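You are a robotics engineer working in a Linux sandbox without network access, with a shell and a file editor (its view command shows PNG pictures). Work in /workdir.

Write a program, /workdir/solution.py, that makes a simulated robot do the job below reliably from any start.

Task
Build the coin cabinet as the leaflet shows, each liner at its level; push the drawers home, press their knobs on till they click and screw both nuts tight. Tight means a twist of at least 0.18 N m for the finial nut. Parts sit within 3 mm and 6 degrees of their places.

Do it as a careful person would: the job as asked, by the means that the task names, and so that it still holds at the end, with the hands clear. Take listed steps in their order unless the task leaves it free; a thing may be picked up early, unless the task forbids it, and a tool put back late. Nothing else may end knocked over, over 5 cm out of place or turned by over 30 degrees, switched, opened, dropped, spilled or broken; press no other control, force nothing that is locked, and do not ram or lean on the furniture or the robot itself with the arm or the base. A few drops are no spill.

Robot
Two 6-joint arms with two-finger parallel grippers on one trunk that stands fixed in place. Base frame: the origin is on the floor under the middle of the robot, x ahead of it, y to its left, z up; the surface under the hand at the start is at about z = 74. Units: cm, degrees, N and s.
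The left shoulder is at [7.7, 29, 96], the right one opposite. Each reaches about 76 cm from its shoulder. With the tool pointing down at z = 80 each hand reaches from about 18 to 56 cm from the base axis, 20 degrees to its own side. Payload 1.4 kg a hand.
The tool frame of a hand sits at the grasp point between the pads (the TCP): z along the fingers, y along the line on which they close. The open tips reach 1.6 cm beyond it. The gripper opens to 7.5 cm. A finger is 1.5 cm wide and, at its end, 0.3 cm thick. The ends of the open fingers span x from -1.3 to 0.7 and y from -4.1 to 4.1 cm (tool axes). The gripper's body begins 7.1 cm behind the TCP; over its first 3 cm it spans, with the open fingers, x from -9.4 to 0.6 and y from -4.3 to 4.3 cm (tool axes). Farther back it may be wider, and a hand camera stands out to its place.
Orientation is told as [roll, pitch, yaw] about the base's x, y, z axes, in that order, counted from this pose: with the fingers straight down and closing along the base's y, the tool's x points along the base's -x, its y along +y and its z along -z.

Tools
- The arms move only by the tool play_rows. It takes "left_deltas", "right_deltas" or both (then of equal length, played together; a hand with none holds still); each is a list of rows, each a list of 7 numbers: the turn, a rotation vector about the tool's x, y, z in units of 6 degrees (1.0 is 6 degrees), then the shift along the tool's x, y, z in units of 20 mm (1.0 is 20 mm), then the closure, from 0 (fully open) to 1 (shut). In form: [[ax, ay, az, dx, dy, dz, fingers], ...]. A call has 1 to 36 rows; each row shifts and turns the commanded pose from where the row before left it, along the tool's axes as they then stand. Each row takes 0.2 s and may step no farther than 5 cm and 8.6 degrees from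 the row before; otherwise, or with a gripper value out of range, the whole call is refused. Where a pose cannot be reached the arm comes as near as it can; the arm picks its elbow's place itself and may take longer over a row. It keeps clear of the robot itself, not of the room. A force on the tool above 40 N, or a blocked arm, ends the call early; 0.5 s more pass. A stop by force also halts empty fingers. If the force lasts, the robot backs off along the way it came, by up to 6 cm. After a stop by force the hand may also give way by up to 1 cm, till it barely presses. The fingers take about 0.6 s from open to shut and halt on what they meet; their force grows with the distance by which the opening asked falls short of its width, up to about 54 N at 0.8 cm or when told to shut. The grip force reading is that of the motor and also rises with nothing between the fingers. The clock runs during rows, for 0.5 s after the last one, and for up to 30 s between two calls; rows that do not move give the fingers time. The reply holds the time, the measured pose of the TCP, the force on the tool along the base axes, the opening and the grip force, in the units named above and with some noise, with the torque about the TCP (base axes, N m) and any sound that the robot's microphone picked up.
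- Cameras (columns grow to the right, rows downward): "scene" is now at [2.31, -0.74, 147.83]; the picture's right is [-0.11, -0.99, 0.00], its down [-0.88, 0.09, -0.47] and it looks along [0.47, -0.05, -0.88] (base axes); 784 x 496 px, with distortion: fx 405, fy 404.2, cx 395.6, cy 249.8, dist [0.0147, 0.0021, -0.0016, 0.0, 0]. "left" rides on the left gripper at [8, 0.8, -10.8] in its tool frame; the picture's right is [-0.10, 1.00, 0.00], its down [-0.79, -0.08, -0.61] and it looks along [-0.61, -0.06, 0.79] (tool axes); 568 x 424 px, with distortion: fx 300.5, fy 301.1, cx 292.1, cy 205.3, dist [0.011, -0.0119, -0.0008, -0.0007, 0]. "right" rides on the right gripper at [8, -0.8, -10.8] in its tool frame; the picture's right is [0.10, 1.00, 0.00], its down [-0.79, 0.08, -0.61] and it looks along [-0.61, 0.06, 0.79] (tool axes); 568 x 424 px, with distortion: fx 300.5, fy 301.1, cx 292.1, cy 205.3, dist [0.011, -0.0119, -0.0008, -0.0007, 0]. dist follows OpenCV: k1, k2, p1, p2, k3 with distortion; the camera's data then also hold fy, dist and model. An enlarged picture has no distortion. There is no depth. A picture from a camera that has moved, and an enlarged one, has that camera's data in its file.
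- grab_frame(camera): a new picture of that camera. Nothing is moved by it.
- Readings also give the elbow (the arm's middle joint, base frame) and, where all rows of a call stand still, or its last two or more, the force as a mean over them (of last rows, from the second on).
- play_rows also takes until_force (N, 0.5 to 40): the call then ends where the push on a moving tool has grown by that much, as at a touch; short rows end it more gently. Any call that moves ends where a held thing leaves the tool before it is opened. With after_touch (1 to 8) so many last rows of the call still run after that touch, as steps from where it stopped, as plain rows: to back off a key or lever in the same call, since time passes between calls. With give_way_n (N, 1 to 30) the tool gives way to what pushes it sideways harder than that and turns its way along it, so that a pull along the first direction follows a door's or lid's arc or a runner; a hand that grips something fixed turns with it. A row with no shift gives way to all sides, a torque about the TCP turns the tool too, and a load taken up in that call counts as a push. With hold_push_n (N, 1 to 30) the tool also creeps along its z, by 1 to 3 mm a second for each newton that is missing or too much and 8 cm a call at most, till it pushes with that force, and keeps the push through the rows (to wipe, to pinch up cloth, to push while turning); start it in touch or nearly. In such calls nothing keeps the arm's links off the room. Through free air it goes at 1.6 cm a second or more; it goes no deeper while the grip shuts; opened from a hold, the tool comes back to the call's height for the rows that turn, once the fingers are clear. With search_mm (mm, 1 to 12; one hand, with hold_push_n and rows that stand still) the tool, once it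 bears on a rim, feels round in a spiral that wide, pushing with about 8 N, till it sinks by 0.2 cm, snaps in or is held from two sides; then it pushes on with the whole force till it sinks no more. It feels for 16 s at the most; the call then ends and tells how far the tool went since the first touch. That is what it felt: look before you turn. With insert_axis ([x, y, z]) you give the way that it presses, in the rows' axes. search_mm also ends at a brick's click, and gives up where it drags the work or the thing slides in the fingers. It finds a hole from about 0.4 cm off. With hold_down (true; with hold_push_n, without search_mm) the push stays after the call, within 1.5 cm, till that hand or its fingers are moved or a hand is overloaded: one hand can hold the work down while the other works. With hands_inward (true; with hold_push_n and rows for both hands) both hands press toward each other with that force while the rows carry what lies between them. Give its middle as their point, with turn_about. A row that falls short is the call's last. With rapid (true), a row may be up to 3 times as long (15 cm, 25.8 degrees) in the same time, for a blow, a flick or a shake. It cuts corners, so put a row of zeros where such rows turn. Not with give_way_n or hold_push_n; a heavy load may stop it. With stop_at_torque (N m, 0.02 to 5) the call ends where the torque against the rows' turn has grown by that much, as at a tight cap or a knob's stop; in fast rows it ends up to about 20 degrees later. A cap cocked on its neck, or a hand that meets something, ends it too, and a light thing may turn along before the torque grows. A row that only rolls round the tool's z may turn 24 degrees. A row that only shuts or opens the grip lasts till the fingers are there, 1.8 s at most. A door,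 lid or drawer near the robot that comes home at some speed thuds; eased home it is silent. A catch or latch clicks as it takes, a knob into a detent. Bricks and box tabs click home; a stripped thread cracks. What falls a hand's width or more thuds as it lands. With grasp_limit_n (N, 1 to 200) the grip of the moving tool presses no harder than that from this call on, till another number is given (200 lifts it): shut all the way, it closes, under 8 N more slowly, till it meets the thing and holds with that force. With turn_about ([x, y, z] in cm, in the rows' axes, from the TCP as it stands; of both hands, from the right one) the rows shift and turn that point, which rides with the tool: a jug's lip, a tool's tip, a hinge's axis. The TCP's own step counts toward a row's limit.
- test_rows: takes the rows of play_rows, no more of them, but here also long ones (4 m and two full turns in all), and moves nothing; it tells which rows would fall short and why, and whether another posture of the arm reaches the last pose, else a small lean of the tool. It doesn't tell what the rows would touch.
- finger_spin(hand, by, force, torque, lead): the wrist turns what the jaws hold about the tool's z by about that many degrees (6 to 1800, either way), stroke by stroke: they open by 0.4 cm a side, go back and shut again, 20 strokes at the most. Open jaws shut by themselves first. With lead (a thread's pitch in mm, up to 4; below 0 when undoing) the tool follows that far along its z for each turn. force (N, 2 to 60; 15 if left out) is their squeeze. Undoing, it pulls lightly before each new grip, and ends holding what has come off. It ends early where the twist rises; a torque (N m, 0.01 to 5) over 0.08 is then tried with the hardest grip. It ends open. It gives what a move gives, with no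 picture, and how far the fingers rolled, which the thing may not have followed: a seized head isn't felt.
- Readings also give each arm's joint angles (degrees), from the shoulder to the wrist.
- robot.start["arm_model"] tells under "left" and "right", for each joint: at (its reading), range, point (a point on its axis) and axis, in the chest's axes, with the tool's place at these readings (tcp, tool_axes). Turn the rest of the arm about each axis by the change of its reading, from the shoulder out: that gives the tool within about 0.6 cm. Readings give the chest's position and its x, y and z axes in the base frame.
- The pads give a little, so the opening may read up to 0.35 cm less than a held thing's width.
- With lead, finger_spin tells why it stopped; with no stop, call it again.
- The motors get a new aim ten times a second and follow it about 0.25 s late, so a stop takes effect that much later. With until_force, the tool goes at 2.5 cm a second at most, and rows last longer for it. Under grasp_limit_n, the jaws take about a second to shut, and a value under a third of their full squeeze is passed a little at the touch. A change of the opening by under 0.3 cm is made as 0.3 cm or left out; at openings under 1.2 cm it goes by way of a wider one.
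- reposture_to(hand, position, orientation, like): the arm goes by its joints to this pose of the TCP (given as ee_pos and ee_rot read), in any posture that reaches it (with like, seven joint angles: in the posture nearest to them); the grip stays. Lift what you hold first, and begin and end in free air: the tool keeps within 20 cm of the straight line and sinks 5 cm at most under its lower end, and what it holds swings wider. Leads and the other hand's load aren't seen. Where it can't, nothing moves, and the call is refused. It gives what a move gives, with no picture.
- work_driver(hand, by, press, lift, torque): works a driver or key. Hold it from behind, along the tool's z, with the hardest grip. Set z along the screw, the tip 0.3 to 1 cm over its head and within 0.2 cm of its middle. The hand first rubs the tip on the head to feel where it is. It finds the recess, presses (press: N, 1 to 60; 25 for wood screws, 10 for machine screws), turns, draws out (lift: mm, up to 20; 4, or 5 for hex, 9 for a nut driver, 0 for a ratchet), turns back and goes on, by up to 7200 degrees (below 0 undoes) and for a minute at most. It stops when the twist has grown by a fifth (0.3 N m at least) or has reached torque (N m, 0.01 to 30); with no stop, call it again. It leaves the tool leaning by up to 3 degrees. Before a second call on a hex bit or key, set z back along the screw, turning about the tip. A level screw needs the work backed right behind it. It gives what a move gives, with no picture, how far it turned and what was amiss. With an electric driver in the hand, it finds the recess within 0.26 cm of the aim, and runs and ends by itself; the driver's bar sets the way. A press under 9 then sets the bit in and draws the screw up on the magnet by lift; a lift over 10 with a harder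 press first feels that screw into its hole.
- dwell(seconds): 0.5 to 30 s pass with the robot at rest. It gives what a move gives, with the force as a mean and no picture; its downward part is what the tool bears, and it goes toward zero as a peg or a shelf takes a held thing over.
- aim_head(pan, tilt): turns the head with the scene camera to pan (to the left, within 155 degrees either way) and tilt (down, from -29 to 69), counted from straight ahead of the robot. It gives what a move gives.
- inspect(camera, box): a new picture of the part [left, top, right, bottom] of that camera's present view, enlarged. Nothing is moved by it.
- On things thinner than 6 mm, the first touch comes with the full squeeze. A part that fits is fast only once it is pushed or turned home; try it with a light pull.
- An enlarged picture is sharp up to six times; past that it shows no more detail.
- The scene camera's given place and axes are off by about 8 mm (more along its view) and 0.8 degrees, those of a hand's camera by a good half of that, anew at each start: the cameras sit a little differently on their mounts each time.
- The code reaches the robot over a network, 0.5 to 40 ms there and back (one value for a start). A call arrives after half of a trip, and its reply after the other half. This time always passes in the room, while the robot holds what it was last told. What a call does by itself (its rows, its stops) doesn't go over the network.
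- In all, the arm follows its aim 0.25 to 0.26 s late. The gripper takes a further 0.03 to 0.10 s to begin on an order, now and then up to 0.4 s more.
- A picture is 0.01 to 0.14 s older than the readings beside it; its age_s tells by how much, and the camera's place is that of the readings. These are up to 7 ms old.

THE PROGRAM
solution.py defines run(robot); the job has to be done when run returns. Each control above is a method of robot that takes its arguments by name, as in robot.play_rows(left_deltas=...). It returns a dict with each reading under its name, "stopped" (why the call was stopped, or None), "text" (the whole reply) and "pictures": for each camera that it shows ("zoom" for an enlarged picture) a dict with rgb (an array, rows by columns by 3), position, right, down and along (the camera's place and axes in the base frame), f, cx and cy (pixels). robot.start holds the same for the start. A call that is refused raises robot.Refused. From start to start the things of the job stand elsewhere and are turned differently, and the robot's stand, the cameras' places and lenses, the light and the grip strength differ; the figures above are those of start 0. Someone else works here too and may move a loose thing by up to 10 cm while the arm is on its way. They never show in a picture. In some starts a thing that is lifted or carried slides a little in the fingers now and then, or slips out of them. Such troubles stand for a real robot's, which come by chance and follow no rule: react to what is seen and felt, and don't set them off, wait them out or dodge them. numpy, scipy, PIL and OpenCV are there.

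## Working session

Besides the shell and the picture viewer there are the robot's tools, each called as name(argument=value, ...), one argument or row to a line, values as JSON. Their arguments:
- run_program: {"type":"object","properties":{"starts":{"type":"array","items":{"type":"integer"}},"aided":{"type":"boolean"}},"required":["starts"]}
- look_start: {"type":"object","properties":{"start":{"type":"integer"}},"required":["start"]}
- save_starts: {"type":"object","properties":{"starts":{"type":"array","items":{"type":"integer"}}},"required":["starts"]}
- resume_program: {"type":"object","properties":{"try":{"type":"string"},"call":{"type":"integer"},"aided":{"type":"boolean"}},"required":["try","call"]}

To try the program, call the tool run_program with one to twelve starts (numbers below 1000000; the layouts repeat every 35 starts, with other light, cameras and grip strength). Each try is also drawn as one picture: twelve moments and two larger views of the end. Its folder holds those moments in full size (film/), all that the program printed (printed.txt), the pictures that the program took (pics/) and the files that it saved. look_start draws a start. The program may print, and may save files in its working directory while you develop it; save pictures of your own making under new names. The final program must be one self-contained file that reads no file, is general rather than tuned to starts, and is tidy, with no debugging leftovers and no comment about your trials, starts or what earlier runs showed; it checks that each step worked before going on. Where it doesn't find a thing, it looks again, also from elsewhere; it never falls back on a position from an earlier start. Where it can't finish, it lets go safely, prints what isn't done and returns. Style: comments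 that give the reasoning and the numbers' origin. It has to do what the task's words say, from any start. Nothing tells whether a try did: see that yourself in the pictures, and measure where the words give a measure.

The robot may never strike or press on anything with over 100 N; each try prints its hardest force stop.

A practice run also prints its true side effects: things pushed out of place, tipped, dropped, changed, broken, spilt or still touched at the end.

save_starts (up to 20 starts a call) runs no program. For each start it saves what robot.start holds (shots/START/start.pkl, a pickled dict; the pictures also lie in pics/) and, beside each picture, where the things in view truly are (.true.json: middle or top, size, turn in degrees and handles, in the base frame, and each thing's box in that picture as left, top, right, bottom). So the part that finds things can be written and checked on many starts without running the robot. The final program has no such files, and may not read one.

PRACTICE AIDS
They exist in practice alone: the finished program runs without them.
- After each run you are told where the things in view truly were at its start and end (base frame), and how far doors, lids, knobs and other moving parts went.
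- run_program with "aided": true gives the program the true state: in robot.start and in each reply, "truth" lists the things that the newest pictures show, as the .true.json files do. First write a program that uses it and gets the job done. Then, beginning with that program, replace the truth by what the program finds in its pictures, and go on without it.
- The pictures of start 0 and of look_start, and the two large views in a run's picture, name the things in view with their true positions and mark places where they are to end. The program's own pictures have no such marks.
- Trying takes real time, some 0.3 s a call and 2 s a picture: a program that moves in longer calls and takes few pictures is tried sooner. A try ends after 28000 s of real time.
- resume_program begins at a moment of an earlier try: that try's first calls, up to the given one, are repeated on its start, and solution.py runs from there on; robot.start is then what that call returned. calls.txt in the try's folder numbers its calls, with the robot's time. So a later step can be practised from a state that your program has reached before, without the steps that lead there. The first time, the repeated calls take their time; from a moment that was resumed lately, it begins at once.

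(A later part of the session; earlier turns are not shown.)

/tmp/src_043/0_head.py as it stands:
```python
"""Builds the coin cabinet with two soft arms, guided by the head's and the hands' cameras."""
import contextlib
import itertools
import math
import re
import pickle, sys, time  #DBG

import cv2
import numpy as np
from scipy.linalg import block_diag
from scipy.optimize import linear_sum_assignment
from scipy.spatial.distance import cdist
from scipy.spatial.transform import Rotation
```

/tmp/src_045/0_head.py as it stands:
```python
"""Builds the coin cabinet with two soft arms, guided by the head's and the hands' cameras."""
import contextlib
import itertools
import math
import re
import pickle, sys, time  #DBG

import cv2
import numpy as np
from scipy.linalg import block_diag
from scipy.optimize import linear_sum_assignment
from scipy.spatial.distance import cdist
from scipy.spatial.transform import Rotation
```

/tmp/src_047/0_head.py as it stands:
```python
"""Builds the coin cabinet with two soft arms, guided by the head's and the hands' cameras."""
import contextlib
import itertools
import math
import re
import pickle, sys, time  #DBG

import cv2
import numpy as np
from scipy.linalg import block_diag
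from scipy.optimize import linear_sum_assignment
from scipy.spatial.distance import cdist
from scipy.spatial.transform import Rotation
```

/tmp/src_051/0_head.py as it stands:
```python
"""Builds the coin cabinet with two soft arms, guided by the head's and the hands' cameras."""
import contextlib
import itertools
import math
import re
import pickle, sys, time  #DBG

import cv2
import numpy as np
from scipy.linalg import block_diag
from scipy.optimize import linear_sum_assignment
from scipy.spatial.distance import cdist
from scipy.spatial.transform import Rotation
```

```bash
cd /workdir; cat src/h_bench.py
```

```text
# ---------------------------------------------------------------------------
# The bench: what lies where, kept up to date by looking
# ---------------------------------------------------------------------------
class Part(Body):
    way_out = None      # how to draw it out of a seat in which it has stuck
    doubted = False     # a close look has not shown it where it should be

    def __init__(self, kind, name=None):
        super().__init__(name or kind, SHAPES[kind])
        self.kind, self.found = kind, False

    @property
    def middle(self):
        return at(self.world, self.shape.corners.mean(0))


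def tilted(kind, x, y, z, yaw, tilt):
    """The pose of a round part that rests on the level z with its middle over (x, y), its lower end swung up toward yaw."""
    heights, radii = SHAPES[kind].profile.T
    middle, R = (heights[0] + heights[-1]) / 2, rot(EY, -tilt)
    return flat_pose(x, y, z + (radii * R[2, 0] - (heights - middle) * R[2, 2]).max(), yaw) @ pose(-middle * R[:, 2], R)


def resting(shift, angle, slant=0.04):
    """The doubt in the pose of a thing that rests on something; slant is that in its height, and its tilt goes with it."""
    return spread((shift, shift, slant), (7.5 * slant, 7.5 * slant, angle))


# The trays have places for these kinds: the tray, then x, y, z and turn on it.
SIDE_HOLDERS = ('left tray', [(10.0, y, TRAY_HEIGHT, yaw) for y in both(9) for yaw in both(90)])
HOLDERS = {'left side': SIDE_HOLDERS, 'right side': SIDE_HOLDERS, 'back': ('left tray', [(15.2, 0, TRAY_HEIGHT, 0)]),
           'drawer': ('left tray', [(x, y, TRAY_HEIGHT, 0) for x in (-15.97, -3.57) for y in both(7.5)]),
           'top': ('right tray', [(10.8, 7.2, TOP_REST, 0)]), 'board': ('right tray', [(15.25, -9.54, TRAY_HEIGHT, 0)])}
# The tilts at which the round parts come to rest: the bands of their profiles over which their weight lies.
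RESTS = {'nut': (0, 90, 122, 146, 164), 'knob': (90, 135, 180)}
KNOWN, ON_TABLE = resting(0.1, 0.4), spread((0.1, 0.1, 0.005), (0.03, 0.03, 0.4))
TABLE_FRONT = -21.0     # the table's front edge, from the trays' middles
SEEN = 0.7      # the share of its visible outline that a part must show to count as being there


class Bench:
    def __init__(self, robot):
        self.link = Link(robot)
        self.arms = self.left, self.right = Arm(self.link, robot.start, 'left', 1), Arm(self.link, robot.start, 'right', -1)
        self.left.other, self.right.other = self.right, self.left
        self.head, self.wide, self.order = Body('head camera', T=camera_pose(robot.start['pictures']['scene'])), None, None
        self.holders, self.homes, self.between, self.views, self.false_leads = [], {}, None, [], []
        self.trays = {kind: Part(kind) for kind in ('left tray', 'right tray')}
        self.plinth, self.back, self.top, self.board = (Part(kind) for kind in ('plinth', 'back', 'top', 'board'))
        self.sides = [Part('left side'), Part('right side')]
        self.liners = {colour: Part(colour, colour + ' liner') for colour in WELL_RADII}
        self.drawers, self.knobs, self.nuts = ([Part(kind, f'{kind} {i + 1}') for i in range(n)]
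                                               for kind, n in (('drawer', 4), ('knob', 4), ('nut', 2)))
        self.parts = [*self.liners.values(), self.top, self.plinth, *self.sides, self.back, *self.drawers,
                      self.board, *self.nuts, *self.knobs]
        self.fixtures = {'table': Body('table', slab((0, 120), both(100), (TABLE_Z - 10, TABLE_Z))),
                         'plate': Body('plate', slab(*PLATE)), 'mast': Body('mast', slab(*MAST))}

    def things(self, *but):
        """All that stands on the table and whose place is known."""
        return [p for p in [*self.trays.values(), *self.parts] if all(b.found and b not in but for b in p.lineage())]

    def family(self, body):
        """The body and all that is built into it or stands on it."""
        return [body] + [p for p in self.parts if p.found and body in p.lineage()[1:]]

    def obstacles(self, *but):
        return self.things(*but) + list(self.fixtures.values())

    def level_at(self, point):
        """The height of what a thing lies on at this point: a tray or the table."""
        for tray in self.trays.values():
            if tray.found and np.all(np.abs(at(inv(tray.T), point)[:2]) < tray.shape.hi[0, :2]):
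                return TABLE_Z + TRAY_HEIGHT
        return TABLE_Z

    def head_view(self, points=None):
        if points is None:
            view = self.wide = View(self.link.picture('scene'), self.head)
        else:
            view = self.link.enlarged('scene', self.wide, points)
        for arm in self.arms:
            view.cover_balls(*arm.balls())
        view.cover(corners((0, -44, PLATE[2][1]), (PLATE[0][1] - 0.3, 44, PLATE[2][1])))
        return view

    def turn_head(self, pan, tilt):
        """What is known of how the head's camera sits on its mount holds for any turn of the head."""
        before = camera_pose(self.link.picture('scene'))
        self.link.call('aim_head', pan=pan, tilt=tilt)
        self.head.T = camera_pose(self.link.picture('scene')) @ inv(before) @ self.head.T

    def overview(self):
        """The whole table, and the part within the arms' reach in twelve enlarged pieces."""
        wide = self.head_view()
        pixels = np.clip(wide.project(corners((17, -56, 75), (72, 58, 88)))[0], 0, wide.size)
        columns, rows = (np.linspace(lo, hi, n + 1) for lo, hi, n in zip(pixels.min(0), pixels.max(0), (4, 3)))
        return Overview([wide] + [self.head_view(wide.on_level(corners(lo, hi), TABLE_Z)) for lo, hi in (
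            ((columns[i], rows[j]), (columns[i + 1], rows[j + 1])) for i in range(4) for j in range(3))])

    def spot(self, part, starts, overview, doubt=(0.4, 4), enough=SEEN):
        """Fit the part from each of the poses and keep the best fit, if it is good enough.

        With no overview, the last look's pictures serve.
        """
        others, family, best, before = self.things(part), self.family(part), None, part.T
        for T in starts:
            part.T, part.cov = T, resting(*doubt)
            outline = at(T, part.shape.corners)
            if len({self.level_at(corner) for corner in outline}) > 1:
                # It may lean on a tray's edge.
                part.cov = np.maximum(part.cov, resting(0, 0, 0.3))
            views = self.views
            if overview:
                views = sorted(overview.views[1:] or overview.views, key=lambda v: -v.shows(v.project(outline)[0]).sum())
                views = overview.views[:1] if part in self.trays.values() else views[:2]
            share, count = support(fit(views, family, [part], others + family), family)
            crowded = any(np.linalg.norm(p.middle - part.middle) < 1.4 + 3 * (p.kind == part.kind == 'drawer') for p in others)
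            log('   spot', part.name, part.T[:3, 3], round(yaw_of(part.T)), round(share, 2), count, crowded)  #DBG
            if share > enough and count >= 12 and not crowded and (not overview or overview.coloured(part)):
                # Each sample that finds no edge outweighs three that do.
                merit = count * (1 - 3 * (1 - share) / share)
                if best is None or merit > best[0]:
                    best = (merit, part.T)
                    part.share = share  #DBG
        part.found = best is not None
        part.T, part.cov = best[1] if best else before, part.cov * 0.1 + KNOWN
        return part.found

    def search(self, part, overview):
        """Look for a flat or upright part: first in its holder, then anywhere."""
        near = None
        if part.kind in HOLDERS and self.trays[HOLDERS[part.kind][0]].found:
            tray, places = HOLDERS[part.kind]
            starts = [self.trays[tray].T @ flat_pose(*place) for place in places]
            # The drawers are alike and are numbered as they lie; the sides' holders are compared.
            groups = [[T] for T in starts] if part.kind == 'drawer' else [starts]
            if any(self.spot(part, group, overview, (0.15, 1.5)) for group in groups):
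                return True
            near = (starts[0][:3, 3], 32)
        yaws = np.arange(0, 360 if part.kind in ('top', 'drawer') else 180, 5)
        # A liner that has been dropped may lie aslant on other things, by so many cm higher.
        for count, heights in ((4, [0]), (12, [0]), (3 * (part.kind in WELL_RADII), [0.7, 1.5, 2.5, 4])):
            starts = []
            for T, height in itertools.product(overview.guesses(part.kind, TABLE_Z + 0.4 + heights[0], yaws, count, near), heights):
                # The guess lies right in the picture; slide it along its ray onto what it stands on.
                face = at(T, FACES[part.kind][0] * EZ)
                rise = self.level_at(at(T, part.shape.corners.mean(0))) + height - T[2, 3]
                starts.append(shifted(T, (face - overview.eye) * rise / (face - overview.eye)[2]))
            if part.kind in ('left side', 'right side', 'board'):
                starts += [T @ flat_pose(0, 0, 0, 180) for T in starts]
            if part.kind in WELL_RADII and not heights[0]:
                # A single view hardly tells the height, but a liner cannot lie inside another thing.
                balls = skin(part, part.world)
                starts = [T for T in starts if clearance(placed(balls, T[None]), balls[:, 3], [self.top] * self.top.found)[0] > -0.3]
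            if self.spot(part, starts, overview, (0.5, 4, 0.8) if heights[0] else (0.4, 4)):
                return True
        return False

    def attitudes(self, kind, x, y):
        """The poses in which a nut or a knob may have come to rest with its middle over this point."""
        level = self.level_at((x, y, 0))
        holders = [self.trays['right tray'].T @ pose((*place, TRAY_HEIGHT + 0.68)) for place in KNOB_HOLDERS]
        holders = [T for T in holders if math.hypot(T[0, 3] - x, T[1, 3] - y) < 1.6]
        if kind == 'knob' and holders:
            return holders
        return [tilted(kind, x, y, level, yaw, tilt) for tilt in RESTS[kind]
                for yaw in range(0, 360, {0: 360, 90: 15, 180: 360}.get(tilt, 30))]

    def search_brass(self, overview):
        """Explain the patches of brass by the nuts and knobs that are still missing, the likeliest first."""
        level, missing = TABLE_Z + 1.6, [p for p in self.nuts + self.knobs if not p.found]
        # The floor beyond the table's front edge, the wall and the leaflet may show any colour.
        beyond = Body('beyond', slab((-50, TABLE_FRONT), both(90), (-0.1, 0)), self.between)
        beyond.shape.solid(both(50), (-90, -63), (-0.1, 0))
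        beyond.shape.solid((21, 60), both(35), (-0.1, 0))
        mask, leads = overview.brass(level, [p for p in self.things() if p not in self.trays.values()] + [beyond]), []
        while missing and len(leads) < 24:
            _, most, _, (j, i) = cv2.minMaxLoc(cv2.GaussianBlur(mask, (0, 0), 7))
            if most < 0.45:
                break
            ray = np.r_[MAP_CORNER + np.array([i, j]) * MAP_STEP, level] - overview.eye
            point = overview.eye + ray * (self.level_at(overview.eye + ray) + 1.0 - overview.eye[2]) / ray[2]
            probes = [Body(kind, SHAPES[kind], T) for kind in sorted({p.kind for p in missing}) for T in self.attitudes(kind, *point[:2])]
            for probe in probes:
                # Knobs mostly lie or stand in a holder, and nuts mostly stand.
                odd = probe.T[2, 2] < (0.5 if probe.name == 'nut' else -0.3)
                probe.merit = overview.explain(mask, level, probe) - 0.06 * odd
                probe.merit -= 0.15 * any(np.linalg.norm(point - lead) < 1.5 for lead in self.false_leads)
            leads.append(sorted(probes, key=lambda p: -p.merit))
            log('  brass', point[:2], [(p.name, '%.2f' % p.merit, p.T[:3, 2].round(1)) for p in leads[-1][:3]])  #DBG
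            mask[cv2.dilate(overview.silhouette(leads[-1][0], level, np.zeros(2), MAP_SIZE), np.ones((5, 5))) > 0] = 0
            cv2.circle(mask, (j, i), 8, 0, -1)
        for probes in sorted(leads, key=lambda probes: -probes[0].merit):
            probes = [p for p in probes if any(p.name == part.kind and not part.found for part in missing)]
            if probes and probes[0].merit > 0.58:
                best = probes[0]
                part = next(p for p in missing if p.kind == best.name and not p.found)
                if not self.spot(part, [best.T], overview, (0.05, 4), 0.92):
                    self.spot(part, [p.T for p in probes[:5] if p.name == best.name and p.merit > best.merit - 0.04], overview, (0.05, 4), 0.4)

    def calibrate(self, views, seen):
        """The parts' known sizes and levels tell the true height and tilt of the head's camera."""
        self.head.cov = spread((0.01, 0.01, 1.2), (0.8, 0.8, 0.01))
        for part in seen:
            part.cov = part.cov + spread((1.5, 1.5, 0), (0, 0, 1))
        fit(views, seen, [self.head] + seen, seen, [])
        self.head.cov = spread(0.15, 0.1)
        for part in seen:
            part.cov = KNOWN
        log('calibrated', gap(self.head.T, self.head_given) * (1, 1, 1, 57, 57, 57))  #DBG

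    def find_trays(self, overview):
        """The trays, which have to be known first. The liners and the top show where the right one is."""
        kit = [*self.liners.values(), self.top]
        for part in kit:
            foot = TABLE_Z + (TOP_REST if part is self.top else TRAY_HEIGHT)
            part.T = overview.guesses(part.kind, foot, np.arange(0, 360 if part is self.top else 180, 5), 1)[0]
            part.cov = spread((0.3, 0.3, 0.3), (0.5, 0.5, 2))
        for views in (overview.views[:1], overview.views[1:]):
            self.calibrate(views, kit)
        overview = Overview(overview.views)
        near, likely = (np.mean([p.middle for p in kit], 0), 15), self.top.T @ inv(flat_pose(*HOLDERS['top'][1][0]))
        for tray, riders in zip(reversed(self.trays.values()), ([self.top, self.board], [self.back, *self.drawers])):
            # A tray's own outline is faint, so what it usually holds is fitted with it.
            for i, part in enumerate(riders):
                places = HOLDERS[part.kind][1]
                part.T, part.parent, part.found = flat_pose(*places[i % len(places)]), tray, True
            starts = overview.guesses(tray.kind, TABLE_Z, np.arange(-5, 6), 5, near)
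            self.spot(tray, [flat_pose(*likely[:2, 3], TABLE_Z, yaw_of(likely)), *starts], overview, (0.4, 1), 0.35)
            tray.cov = resting(0.4, 1)
            fit(overview.views[1:], [tray, *riders], [tray], [tray, *riders])
            for part in riders:
                part.parent, part.found = None, False
            # The left tray stands level with the right one.
            likely = tray.T @ pose((0, 56.5, 0))
            near = (likely[:3, 3], 5)
        for tray in self.trays.values():
            self.holders.append(Body('holders', Shape(), parent=tray))
            for lo, hi in zip(tray.shape.lo[1:], tray.shape.hi[1:]):
                self.holders[-1].shape.solid(*zip(lo, hi))
        return overview

    def note_trays(self):
        """Remember where the trays belong. The wall is 34.5 cm to the right of the right one's middle."""
        self.homes = {tray: tray.T for tray in self.trays.values()}
        left, right = self.homes.values()
        self.between = nudged(left, gap(right, left) / 2)
        self.fixtures['wall'] = Body('wall', slab(both(70), (-60, -34.5), (0, 100)), right)

    def read_leaflet(self, overview):
        quad = sheet_corners(overview.views[0], overview.table)
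        if quad is None:
            return
        right, left = overview.views[0].on_level(quad[2:], TABLE_Z)
        across = unit(left - right)
        T = pose((left + right) / 2, np.c_[np.cross(across, EZ), across, EZ] @ rot(EY, SHEET_LEAN))
        self.fixtures['leaflet'] = Body('leaflet', slab((-0.8, 8), both(SHEET[0] / 2 + 1), (0, SHEET[1] + 1)), T)
        points = overview.eye + 80 * overview.views[0].rays(quad)
        view = self.head_view(points)
        self.order = liner_order(view, view.project(points)[0])

    def faces_front(self, part, plate, view):
        """Whether brass shows at this point of the part's front; None if that face is out of sight."""
        point, eye = at(part.world, [plate]), view.camera.world[:3, 3]
        pixel = view.project(point)[0]
        if unit(eye - point[0]) @ part.world[:3, 0] > -0.2 or hidden(point, eye, self.things(part))[0] or not view.shows(pixel)[0]:
            return None
        across = np.linspace(-7, 7, 57)
        blue = log_colour(view.sample(view.rgb, view.project(at(part.world, plate + across[:, None] * EY))[0]))[:, 1]
        # Brass is about 0.55 less blue than the mahogany on both sides of it.
        return np.median(blue[np.abs(across) > 3]) - np.median(blue[np.abs(across) < 1.9]) > 0.2

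    def orient_plinth(self):
        """Turn the plinth's frame so that its brass plate is in front. Returns whether that could be seen."""
        view = self.head_view(at(self.plinth.T, corners((-7, -9, 0), (7, 9, 2))))
        for _ in range(2):
            brass = self.faces_front(self.plinth, np.array([-6.68, 0, 0.86]), view)
            if not brass:
                self.plinth.T = self.plinth.T @ flat_pose(0, 0, 0, 180)
            if brass is not None:
                return True
        return False

    def in_sight(self, part, view):
        """Whether most of the part's upper side is in the picture, and behind no arm and no other thing."""
        lo, hi = (f(at(part.world, part.shape.corners), 0) for f in (np.min, np.max))
        points = lo + (hi - lo) * [(x, y, 1) for x in (0.2, 0.5, 0.8) for y in (0.2, 0.5, 0.8)]
        return np.mean(view.shows(view.project(points)[0]) & ~hidden(points, view.camera.world[:3, 3], self.things(part))) > 0.7

    def find_cabinet(self, overview):
        """Once something stands on the plinth it is looked for as a whole, and stays an obstacle in any case."""
        T = self.plinth.T
        grid = [flat_pose(x, y, 0, yaw) for x in range(-10, 11, 4) for y in range(-10, 11, 4) for yaw in (-20, 0, 20)]
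        for starts, doubt in (([T], (0.2, 2)), ([T], (1.2, 8)), ([T @ G for G in grid], (1.5, 8))):
            seen = self.spot(self.plinth, starts, overview if len(starts) == 1 else Overview(overview.views[:1]), doubt)
            self.plinth.found = True
            if seen:
                self.plinth.T = flat_pose(*self.plinth.T[:2, 3], TABLE_Z, yaw_of(self.plinth.T))
                return
        raise Trouble('the cabinet is not seen')

    def survey(self, overview):
        """Check that the loose parts are where they were last seen, and search for those that are not."""
        first = not all(tray.found for tray in self.trays.values())
        if first:
            self.head_given = self.head.T.copy()  #DBG
            overview = self.find_trays(overview)
        if self.order is None:
            self.read_leaflet(overview)
        for part in self.parts:
            if part is self.plinth and len(self.family(part)) > 1:
                self.find_cabinet(overview)
            elif part.found and part.parent is None and (part.doubted or self.in_sight(part, overview.views[0])):
                part.doubted = False
                if not self.spot(part, [part.T], overview, (0.2, 2), 0.55):
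                    self.spot(part, [part.T], overview, (1.2, 8))
        for part in self.parts:
            if not part.found and part.kind in FACES:
                self.search(part, overview)
        if first:
            self.calibrate(overview.views[1:], self.things())
            self.note_trays()
            overview = Overview(overview.views)
        self.search_brass(overview)

    def look(self, arms, focus, head=None, close=None, enough=0.5):
        """Measure the bodies in focus, a dict of their doubts, and the hands' poses with them.

        head and close are points round which the head's and the hands' cameras add an enlarged picture.
        Returns whether all the bodies were seen about where they were expected.
        """
        self.views = []
        for arm in arms:
            self.views += [arm.view()] + ([] if close is None else [arm.view(close)])
        if head is not None:
            self.views.append(self.head_view(head))
        return self.measure(arms, focus, enough)

    def measure(self, arms, focus, enough=0.5):
        """Lay the shapes over the last pictures one by one, then make one scene of what was matched."""
        dump(self, arms, self.views, focus)  #DBG
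        things, middle = self.things(), at(arms[0].tool.T, (-3, 0, 3)) if arms else self.plinth.middle
        # The things around steady the hands' poses. What is built into something else moves with it.
        around = [p for p in things if p not in focus and not isinstance(p.shape, Turned)
                  and all(arm in arms or arm.tool not in p.lineage() for arm in self.arms)]
        around.sort(key=lambda p: box_distance(at(inv(p.world), [middle]), *(b[None] for b in p.shape.bounds))[0, 0])
        # The nearest that show at all are taken, and those that show most in each picture.
        counts = np.array([[Trace(view, p, things, 0).count for p in around] for view in self.views])
        chosen = [*np.flatnonzero(counts.sum(0) > 10)[:6], *(k for row in counts for k in np.argsort(-row)[:2] if row[k] > 10)]
        around = [around[k] for k in dict.fromkeys(chosen)]
        seen, tools = list(focus) + around, [arm.tool for arm in arms]
        free = list(dict.fromkeys([*tools, *focus, *(p.lineage()[-1] for p in seen), self.head]))
        slopes = [arm.expect() for arm in arms]
        doubts = {body: body.cov for body in focus}
        for body, doubt in focus.items():
            body.cov = doubt
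        start, tries = [b.T for b in free], []
        standing = [p for p in seen if p.lineage()[-1] not in tools]
        # A tray's outline is faint and the plinth's is often hidden, so what stands on them counts with them.
        groups = [seen] + [self.family(b) if b is self.plinth or b in self.trays.values() else [b] for b in focus]
        # A search can take one edge of a thin part for the other, so it has to prove itself against none.
        for views, wide in ((self.views, True), (self.views, False), (self.views[::-1], True)):
            set_poses(free, start)
            traces = []
            for view in views:
                eye = view.camera.lineage()[-1]
                searches = [(standing, [eye])] + [([p for p in seen if b in p.lineage()], [
                    b] + [t for t in tools if t is not eye and t in b.lineage()]) for b in focus]
                for t in fit([view], seen, free, things, searches * wide):
                    t.commit()
                    traces.append(t)
            refine(traces, free, start, (40, 15, 6, 3, 2, 2))
            tries.append((np.array([support(traces, group)[0] for group in groups]), [b.T for b in free]))
            if tries[-1][0].min() > 0.87:
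                break
        set_poses(free, max(tries, key=lambda entry: np.log(entry[0] + 0.05).sum())[1])
        traces = fit(self.views, seen, free, things, [], start)
        shares, counts = np.array([support(traces, group) for group in groups]).T
        good = shares[0] > 0.5 and np.all(shares[1:] > enough) and np.all(counts >= 12)
        log(' look', snap(self.views, seen, things), good, [round(float(e[0].mean()), 2) for e in tries], *[f'{a.name} {gap(a.tool.T, T) * (1, 1, 1, 57, 57, 57)}' for a, T in zip(arms, start)], *[f'\n      {b.name} {gap(b.T, start[free.index(b)]) * (1, 1, 1, 57, 57, 57)} ' + ' '.join('%.2f/%d' % support([t for t in traces if t.view is v], [b]) for v in self.views) for b in focus], '|', *['%d' % (100 * support(traces, [p])[0]) for p in around])  #DBG
        for body, doubt in doubts.items():
            body.cov = doubt if not good else ON_TABLE if body is self.plinth else KNOWN
        if good:
            for arm, J in zip(arms, slopes):
                arm.learn(J)
            # What only helped keeps its height and tilt, which would otherwise wander from look to look.
            for body, T in zip(free, start):
                if body in things and body not in focus:
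                    body.T = nudged(T, gap(body.T, T) * (1, 1, 0, 0, 0, 1))
        else:
            set_poses(free, start)
        return good
```

```bash
cd /workdir; cat src/g_arm.py; cat src/a_math.py
```

```text
# ---------------------------------------------------------------------------
# Driving an arm
# ---------------------------------------------------------------------------
TIPS = ((0, 0, FINGERTIP), (0, 0, -2), (-2, 0, 0))      # points that span the pads


class Trouble(Exception):
    """Something did not go as planned; the step may be tried again."""


class Link:
    """The robot's controls, with a record of the sounds in all replies, since a click may come while a picture is taken."""

    def __init__(self, robot):
        self.robot, self.heard = robot, ''

    def call(self, control, **arguments):
        reply = getattr(self.robot, control)(**arguments)
        self.heard += str(reply.get('heard', ''))
        return reply

    def picture(self, camera):
        return self.call('grab_frame', camera=camera)['pictures'][camera]

    def enlarged(self, camera, view, points):
        """A new view of that part of the camera's view in which the points lie."""
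        pixels = np.clip(view.project(np.asarray(points))[0], 0, view.size)
        middle, span = (pixels.max(0) + pixels.min(0)) / 2, np.ptp(pixels, axis=0)
        # Enlarging stays sharp up to six times.
        half = view.size * np.clip((span / view.size).max() + 0.02, 1 / 6, 1) / 2
        middle = np.clip(middle, half, view.size - half)
        box = [int(c) for c in (*(middle - half), *(middle + half))]
        return View(self.call('inspect', camera=camera, box=box)['pictures']['zoom'], view.camera)


def finger_outline():
    """The edges of the open fingers that the hand's own camera sees against the room."""
    s = Shape()
    s.step = 0.1
    inner = [(-3.933, 0, -3), (-2.987, 0, -1.5), (-2.06, 0, 0), (-0.652, 0, 1.6), (0.519, 0, 1.6)]
    outer = [(0.519 + 0.046 * (FINGERTIP - z), y, z) for z, y in
             ((1.6, 0.203), (0.3, 0.412), (-1, 0.557), (-2.3, 0.981), (-3.6, 1.481), (-4.9, 1.949))]
    for hand, chain in itertools.product(both(1), (inner, outer)):
        points = (np.array(chain) + (0, 3.805, 0)) * (1, hand, 1)
            s.edge(a, b)
    return s


def read_pose(reply, name):
    R = Rotation.from_euler('xyz', reply[name + '_ee_rot'], degrees=True).as_matrix()
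    return pose(reply[name + '_ee_pos'], R @ np.diag([-1.0, 1, -1]))


class Arm(Limb):
    # N m for each degree by which a joint is held off its aim, from pressing on the table.
    STIFFNESS = np.array([5.0, 6.0, 5.0, 0.5, 0.32, 0.19])

    def __init__(self, link, start, name, side):
        super().__init__(side)
        self.link, self.name, self.closure = link, name, 0.0
        self.held, self.grip = None, None
        self.tool = Body(name + ' hand')
        self.q = self.aim = posture(read_pose(start, name), self.base)[0]
        self.read(start)
        # The camera's true place on the hand shows in where it sees the fingers.
        picture = start['pictures'][name]
        self.camera = Body(name + ' camera', None, inv(read_pose(start, name)) @ camera_pose(picture),
                           spread(0.5, 0.5), self.tool)
        dark = np.clip(picture['rgb'].max(2, keepdims=True), 55, 120).repeat(3, 2)
        fit([View({**picture, 'rgb': dark}, self.camera)], [Body('fingers', finger_outline(), parent=self.tool)],
            [self.camera], [])

    def read(self, reply):
        q = posture(read_pose(reply, self.name), self.base)[0]
        kept = np.r_[np.ones(12), np.full(6, math.exp(-np.abs(q - self.q) @ JOINT_REACH / 40))]
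        self.errors = self.errors * kept
        self.doubt = self.doubt * np.outer(kept, kept) + np.diag((1 - kept ** 2) * np.r_[np.zeros(12), self.DRIFT ** 2])
        self.q, self.opening = q, reply[self.name + '_opening']
        self.force = np.array(reply.get(self.name + '_mean force', reply[self.name + '_wrist_force']))
        self.torque = np.array(reply[self.name + '_torque'])
        self.tool.T = self.forward(q)[1]

    def expect(self):
        """Make ready for a fit: how unsure the hand's pose is. Returns its slopes by the errors."""
        T = self.tool.T = self.forward(self.q)[1]
        J = np.array([gap(self.forward(self.q, self.errors + 1e-4 * e)[1], T) for e in np.eye(18)]).T / 1e-4
        self.doubt[12:, 12:] += np.diag((0.25 * self.DRIFT) ** 2)
        self.tool.cov = J @ self.doubt @ J.T
        return J

    def learn(self, J):
        """Carry the pose that a fit found for the hand over into the errors (a Kalman step)."""
        gain = self.doubt @ J.T @ np.linalg.inv(self.tool.cov)
        self.errors = self.errors + gain @ gap(self.tool.T, self.forward(self.q)[1])
        self.doubt = self.doubt - gain @ (self.tool.cov - self.tool.found_cov) @ gain.T
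        self.tool.T = self.forward(self.q)[1]

    def view(self, points=None):
        """A picture from the hand's camera, enlarged round the points if there are any."""
        if points is None:
            view = self.wide = View(self.link.picture(self.name), self.camera)
        else:
            view = self.link.enlarged(self.name, self.wide, points)
        solids = [corners((-9.4, -4.5, -8.5), (1.1, 4.5, -6.5))]
        for hand, pair in itertools.product(both(1), zip(FINGER, FINGER[1:])):
            solids.append([(x, hand * (self.opening / 2 + y), z) for z, lo, hi, t in pair for x in (lo, hi) for y in (0, t)])
        for solid in solids:
            view.cover(at(self.tool.T, solid))
        view.usable = cv2.erode(view.usable, np.ones((5, 5)))
        view.cover_balls(*self.other.balls())
        return view

    def rows(self, aims):
        T = skeleton(np.vstack([self.aim, aims]), self.base)[1]
        steps = [inv(A) @ B for A, B in zip(T, T[1:])]
        self.aim = np.array(aims[-1])
        return [[float(v) for v in (*np.degrees(rotvec(D)) / 6, *D[:3, 3] / 2, self.closure)] for D in steps]

    def holds(self):
        """Whether the fingers are still as far apart as the held part is wide; the pads give by up to 0.35 cm."""
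        return self.held is not None and self.opening > max(self.grip.width - 0.4, self.grip.width / 3)

    def heed(self, reply):
        """Take in the readings after a move. Returns why it was stopped, if it was."""
        self.read(reply)
        self.other.read(reply)
        # A row that is out of reach also ends the call.
        stopped = reply['stopped'] or next((f'fell short in {why}' for key, why in reply.items() if 'out of reach' in key), None)
        if stopped:
            self.aim = self.q
            self.shyness += 0.5 * ("robot's body" in stopped)
        return stopped

    def play(self, aims, **options):
        """Run through the aims, one a row. A stop is trouble, unless the held part has only shifted in the fingers."""
        while len(aims):
            rows = {self.name + '_deltas': self.rows(aims[:36])}
            stopped, done = self.heed(self.link.call('play_rows', **rows, **options)), 36
            if stopped:
                row = re.search(r'row (\d+).*left the tool', stopped)
                if not (row and self.holds()):
                    raise Trouble(f'the {self.name} arm {stopped}')
                done = int(row[1])
            aims = np.vstack([self.paced([aims[done - 1]], 6), *aims[done:]]) if stopped else aims[done:]

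    def twist(self, way, torque):
        """Turn through the postures, one a row, from where the hand is. Returns whether the torque grew by so much."""
        self.aim = way[0]
        stopped = self.heed(self.link.call('play_rows', **{self.name + '_deltas': self.rows(way[1:])}, stop_at_torque=torque))
        if stopped and 'torque' not in stopped:
            raise Trouble(f'the {self.name} arm {stopped}')
        return bool(stopped)

    def paced(self, way, speed, start=None):
        """Aims, one a row, that run from the present aim through the postures at speed (cm/s)."""
        way = np.vstack([self.aim if start is None else start, way])
        fine = np.vstack([way[:1]] + [np.linspace(a, b, 2 + int(np.abs(b - a).max()))[1:] for a, b in zip(way, way[1:])])
        T = skeleton(fine, self.base)[1]
        shift = np.linalg.norm(np.diff(T[:, :3, 3], axis=0), axis=1)
        angle = np.degrees(Rotation.from_matrix(T[1:, :3, :3] @ np.swapaxes(T[:-1, :3, :3], 1, 2)).magnitude())
        # A row lasts 0.2 s and may turn by 8.6 degrees. The first and last rows are shorter.
        clock = np.r_[0, np.cumsum(np.maximum(shift / (0.2 * speed), angle / min(8, speed)) + 1e-9)]
        for n in itertools.count(1):
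            share = np.minimum(1, np.minimum(np.arange(1, n + 1), np.arange(n, 0, -1)) / 2.5)
            if share.sum() >= clock[-1]:
                times = np.cumsum(share) * clock[-1] / share.sum()
                return np.array([np.interp(times, clock, joint) for joint in fine.T]).T

    def follow(self, way, speed=18):
        """Run through the postures in free air, slowing down at each so as not to cut its corner."""
        # At rest in free air a joint stays within its friction of the aim; if not, the aim is misjudged.
        if np.any(np.abs(self.aim - self.q) > (0.7, 0.9, 0.9, 1.5, 1.5, 1.5)):
            self.aim = self.q
        aims = np.vstack([self.aim] + [self.paced([b], speed, a) for a, b in zip([self.aim, *way], way)])
        try:
            self.play(aims[1:])
        except Trouble:
            # The way that it came is known to be free.
            k = (np.abs(aims - self.q) @ JOINT_REACH).argmin()
            if k > 1 and (self.holds() or not self.held):
                self.play(self.paced(aims[max(k - 4, 0):k - 1][::-1], 6))
            raise

    def relax(self):
        """Take the aim back to where the arm is, so that it presses on nothing."""
        self.play(self.paced([self.q], 6))

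    def reach(self, poses):
        q, slack = self.backward(np.array(poses))
        if np.min(slack) < -1:
            raise Trouble(f'the {self.name} arm cannot reach there')
        return q

    def slide(self, T, speed=6):
        """Go straight to the pose, keeping the lag by which the arm now trails its aim."""
        self.play(self.paced(self.reach(line(self.tool.T, T)) + self.aim - self.q, speed))

    def miss(self, T, points):
        """How far the worst of the points (in the tool's frame) lies from where T would put it."""
        return np.linalg.norm(at(T, points) - at(self.tool.T, points), axis=1).max()

    def settle(self, T, points=TIPS, within=0.07, tries=6):
        """Creep onto the pose. The joints stick and slip by a millimetre, so this takes a few goes."""
        if self.miss(T, points) > 5:
            raise Trouble(f'the {self.name} hand is far from where it should be')
        if self.miss(T, points) > 0.5:
            self.slide(T)
        for _ in range(tries):
            if self.miss(T, points) < within:
                break
            self.play(self.paced([self.aim + 0.7 * (self.reach(T) - self.q)], 6))

    def lead(self, force, point):
        """By how much the aim has to lead for the hand to exert the force (N) at a point."""
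        T, local = self.tool.T, at(inv(self.tool.T), point)
        moves = (at_many(self.forward(self.q + 1e-3 * np.eye(6))[1], local) - at(T, local)) / math.radians(1e-3)
        return moves @ force / 100 / self.STIFFNESS

    def softness(self, direction, point):
        """By how many cm the point gives way for each newton along the direction."""
        ahead = self.forward(self.q + self.lead(direction, point))[1]
        return (at(ahead @ inv(self.tool.T), point) - point) @ direction

    def open_to(self, opening, **options):
        self.closure = float(np.clip(1 - opening / FULL_OPENING, 0, 1))
        self.play([self.aim], **options)


def at_many(T, point):
    return T[:, :3, :3] @ point + T[:, :3, 3]
# ---------------------------------------------------------------------------
# Poses are 4 x 4 matrices in cm; angles that people read are in degrees.
# ---------------------------------------------------------------------------
EX, EY, EZ = np.eye(3)


def unit(v):
    v = np.asarray(v, float)
    return v / np.linalg.norm(v, axis=-1, keepdims=True)


def turn(vector):
    """Rotation matrix of a rotation vector in radians."""
    return cv2.Rodrigues(np.asarray(vector, float))[0]


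def rot(axis, degrees):
    return turn(np.asarray(axis, float) * math.radians(degrees))


def shortest_turn(a, b):
    """The rotation that takes the unit vector a to b."""
    axis = np.cross(a, b)
    return turn(unit(axis + 1e-12) * math.atan2(np.linalg.norm(axis), a @ b))


def rotvec(R):
    return Rotation.from_matrix(R[:3, :3]).as_rotvec()


def pose(p=(0, 0, 0), R=None):
    T = np.eye(4)
    T[:3, 3] = p
    if R is not None:
        T[:3, :3] = R
    return T


def flat_pose(x, y, z, yaw):
    return pose((x, y, z), rot(EZ, yaw))


def inv(T):
    return pose(-T[:3, :3].T @ T[:3, 3], T[:3, :3].T)


def at(T, points):
    return np.asarray(points, float) @ T[:3, :3].T + T[:3, 3]


def shifted(T, v):
    """One pose or many, moved by v in the parent's axes."""
    T = np.array(T)
    T[..., :3, 3] += v
    return T


def nudged(T, twist):
    """T shifted by twist[:3] and turned about its own origin by twist[3:], in its parent's axes."""
    return pose(T[:3, 3] + twist[:3], turn(twist[3:]) @ T[:3, :3])


def gap(A, B):
    """The twist for which nudged(B, twist) is A."""
    return np.r_[A[:3, 3] - B[:3, 3], rotvec(A[:3, :3] @ B[:3, :3].T)]


def apart(A, B):
    """Distance (cm) and angle (degrees) between two poses."""
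    d = gap(A, B)
    return np.linalg.norm(d[:3]), math.degrees(np.linalg.norm(d[3:]))


def yaw_of(T):
    return math.degrees(math.atan2(T[1, 0], T[0, 0]))


def wrap(angle, period=360.0):
    return (angle + period / 2) % period - period / 2


def spread(shift, angle):
    """Covariance of a twist from its standard deviations in cm and degrees."""
    return np.diag(np.r_[np.broadcast_to(shift, 3), np.radians(np.broadcast_to(angle, 3))] ** 2)


def box_distance(points, lo, hi):
    """Signed distance of points (n, 3) from boxes (m, 3), as (n, m)."""
    d = np.maximum(lo - points[:, None], points[:, None] - hi)
    return np.linalg.norm(np.maximum(d, 0), axis=2) + np.minimum(d.max(2), 0)


def corners(lo, hi):
    return np.array(list(itertools.product(*zip(lo, hi))))


def spaced(a, b, step):
    """Evenly spaced values from a to b, both included, at most step apart."""
    return np.linspace(a, b, math.ceil(np.linalg.norm(np.subtract(b, a)) / step) + 1)
```

```bash
cd /workdir; grep -h -A3 " carried" runs/051_start*/printed.txt | head -5; ls runs/051_start52 | head -20; cat dev/l; cat dev/sum.sh; cat dev/final.sh
```

```text
calls.txt
ck_back.pkl
ck_board.pkl
ck_check.pkl
ck_drawer_1.pkl
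ck_drawer_2.pkl
ck_drawer_3.pkl
ck_drawer_4.pkl
ck_end.pkl
ck_knob_1.pkl
ck_knob_2.pkl
ck_knob_3.pkl
ck_knob_4.pkl
ck_left_side.pkl
ck_left_tray_back.pkl
ck_left_tray_near.pkl
ck_liner_1.pkl
ck_liner_2.pkl
ck_liner_3.pkl
ck_liner_4.pkl
#!/bin/bash
# usage: l run from to : lines of a log, without the small print (A=1: with it)
d=$(ls -d /workdir/runs/$1 | tail -1); f='^travel\|   step\|^ closed\|^      [a-z]\|spot \|brass '; [ -n "$A" ] && f='^$'
awk -v a=$2 -v b=$3 'NR>=a&&NR<=b{print NR" "$0}' $d/dbg.txt | sed 's/np.float64//g; s/  */ /2g' | while IFS= read -r l; do echo "$l"; done | awk -v w=${W:-170} '{print substr($0,1,w)}' > /tmp/l.txt
if [ -n "$A" ]; then cat /tmp/l.txt; else awk -v a=$2 -v b=$3 'NR>=a&&NR<=b && !/^travel|   step|^ closed|^      [a-z]|spot |brass /{print NR}' $d/dbg.txt | while read n; do grep "^$n " /tmp/l.txt; done; fi
#!/bin/bash
# usage: sum.sh [batch] : one line per start plus its troubles
cd /workdir; b=${1:-$(ls runs | sort | tail -1 | cut -c1-3)}
for d in $(ls -d runs/${b}_* | sort -t t -k3 -n); do
  echo "${d#runs/}: $(tail -1 $d/printed.txt | cut -c1-60) | $(grep CHECKPOINT $d/dbg.txt | tail -1 | cut -d' ' -f3-)"
  grep -n "^TROUBLE\|Error" $d/dbg.txt | sed 's/TROUBLE //; s/(the readings.*//; s/the force on the tool passed its limit/force/' | cut -c1-${W:-130} | awk -F: '{k=$0; sub(/^[0-9]*:/,"",k); if(k==p){n++}else{if(n)print "     +"n; n=0; print "   "$0}; p=k} END{if(n)print "     +"n}'
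done
#!/bin/bash
# the build without anything of the development
cd /workdir
{ cat src/0_head.py; for f in src/[a-x]*.py dev/final_run.py; do echo; echo; cat $f; done; } | grep -v '#DBG' > solution.py
python3 -c "import ast;ast.parse(open('solution.py').read())"; grep -n "log(\|dump(\|snap(" solution.py | grep -v "np.log\|math.log"; python3 -m pyflakes solution.py 2>&1 | head; wc solution.py
```

```bash
cd /workdir; grep -h " carried" runs/051_start*/dbg.txt | sed 's/  */ /g' | cut -c1-170; grep -n "TROUBLE" runs/051_start52/dbg.txt | cut -c1-220
```

```text
 carried [-0.39 -0.13 0.04 -1.31 2.12 -1. ] [-0.06 -0.07 0.04 0.45 1.53 -0.02] [0.52, 0.52]
 carried [-0.26 -0.2 -0.01 -1.05 2.45 -0.49] [ 0.04 -0.12 0.1 0.42 2.14 -0.08] [0.52, 0.52]
 carried [-0.4 -0.26 0.01 -1.4 2.51 -1.35] [ 0.07 -0.21 -0.11 -0.25 1.52 -0.26] [0.53, 0.53]
 carried [-6.41 1.13 1.91 4.5 3.81 0.55] [-2.8 -0.36 3.63 0.28 -0.2 -0.18] [0.5, 0.0]
 carried [-0.44 -0.06 -0.08 -1.22 2.54 -0.67] [ 0.04 -0. 0.1 0.71 1.87 0.3 ] [0.53, 0.5]
 carried [ 0.66 -0.37 0.04 -0.65 0.52 -0.22] [ 0.69 -0.19 -0.02 0.54 0.39 0.1 ] [0.53, 0.49]
 carried [-0.2 0.31 -0.12 0.39 1.86 0.31] [-0.42 -0.09 -0.05 0.34 2.05 0.63] [0.53, 0.53]
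 carried [-0.53 0.09 0.05 -0.45 3.05 -0.47] [ 0.24 0.01 0.01 0.89 1.58 -0.16] [0.53, 0.53]
 carried [-0.3 0.61 -0.17 1.23 2.25 0.98] [ 0.17 0.66 1.53 3.76 -0.5 2.14] [0.52, 0.52]
 carried [ 0.56 -0.38 -0.06 -1.11 0.46 -0.71] [ 0.43 -0.28 0.25 0.46 0.57 0.48] [0.52, 0.5]
 carried [-0.11 0.45 -0.16 0.55 1.69 0.65] [-0.47 -0.14 0.06 0.41 2.24 0.74] [0.5, 0.52]
 carried [-0.58 -0.2 0.09 -1.84 2.97 -1.13] [ 0.21 -0.03 -0. 0.01 1.39 -0.08] [0.5, 0.5]
 carried [-0.22 -0.12 -0.13 -1.15 2.07 -0.17] [-0.02 -0.08 -0.11 0.2 2.11 0.55] [0.55, 0.55]
 carried [-0.38 -0.33 0.05 -1.77 2.35 -0.08] [-0.01 -0.2 0. -0.42 2.25 0.07] [0.52, 0.52]
 carried [ 0.81 0.3 -0.2 0.56 -0.15 0.69] [0.67 0.25 0.05 1.16 0.15 0.41] [0.53, 0.53]
 carried [-0.43 0.02 -0.09 -0.24 2.3 -0.52] [-0.19 -0.35 -0.16 -0.5 1.78 -0.18] [0.53, 0.53]
 carried [-0.6 -0.11 0.01 -0.91 3.06 -1.01] [ 0.07 -0.06 0.11 0.62 1.77 -0.05] [0.53, 0.53]
 carried [ 0.1 0.03 -0.14 -0.68 1.67 -0.06] [-0.38 -0.16 -0.03 0.14 2.39 0.98] [0.51, 0.53]
 carried [ 0.07 0.77 -0.11 1.43 1.64 0.9 ] [-0. -0.65 -0.17 -1.29 1.33 -0.24] [0.53, 0.51]
 carried [-0.24 0.03 -0.05 -0.76 1.52 -0.08] [-0.21 -0.42 -0.11 -0.65 1.89 -0.44] [0.53, 0.53]
 carried [-0.67 -0.08 -0.01 -1.64 2.76 -0.8 ] [ 0.01 -0.2 -0.14 0.2 1.57 -0.48] [0.53, 0.53]
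 carried [-0.13 0.04 -0.05 -0.71 1.89 -0. ] [-0.43 0.05 -0.1 0.66 1.9 1.12] [0.53, 0.53]
 carried [-0.62 -0.14 -0.03 -1.06 3. -0.74] [ 0.17 -0.14 0.09 -0.11 1.8 -0.76] [0.5, 0.53]
 carried [ 0.71 0.21 0.08 -0.37 0.11 -0.09] [ 0.59 0.38 -0.06 0.65 0.33 0.02] [0.47, 0.55]
 carried [-0.43 0.05 -0.02 -0.27 2.07 -1.05] [-0.06 -0.3 -0.08 -0.48 1.37 -0.83] [0.55, 0.51]
 carried [-0.1 -0.13 0.11 -1.12 2.46 -0.97] [ 0.06 -0.14 -0.05 0.87 2.47 -0.56] [0.51, 0.51]
 carried [ 0.24 0.06 0.06 -0.54 1.04 0.63] [-0.01 0.25 -0. 1.29 1.5 1.55] [0.54, 0.51]
 carried [-0.2 0.14 0.27 -1.22 2.14 0.19] [0.31 0.45 0.26 1.51 1.83 0.77] [0.51, 0.51]
 carried [-0.19 -1.34 2.18 -5.99 0.96 -3.43] [-0.54 -1.16 0.03 -3.23 3.59 -1.54] [0.53, 0.5]
 carried [ 0.39 -0.18 0.06 -1.51 -0.36 -1.33] [ 0.68 -0.08 -0.13 0.57 0.49 -0.54] [0.52, 0.53]
 carried [-0.5 -0.34 -0.05 -1.13 2.56 -1.59] [ 0.14 -0.37 0. 0.44 1.94 -1.03] [0.52, 0.52]
 carried [ 0.08 0.08 -0.12 0.04 1.11 0.92] [-0.12 1.04 1.67 4.52 0.06 3.34] [0.49, 0.46]
 carried [-0.17 -0.14 3.37 -0.07 0.57 -0.41] [-1.38 -1.71 1.08 -6.07 4.24 -1.11] [0.0, 0.53]
 carried [-0.37 -0.17 0.05 -1.83 2.33 -0.27] [-0. -0.17 0.07 0.07 1.66 0.22] [0.53, 0.53]
111:TROUBLE plinth the left arm stopped in row 6 (left hand): the force on the tool passed its limit at 40 N (the readings are from after the stop); the commanded pose is now the measured one 
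547:TROUBLE drawer 2 the left arm stopped in row 1 (left hand): the force on the tool passed its limit at 40 N (the readings are from after the stop); the commanded pose is now the measured one 
569:TROUBLE drawer 2 the left arm stopped in row 1 (left hand): the force on the tool passed its limit at 40 N (the readings are from after the stop); the commanded pose is now the measured one 
```

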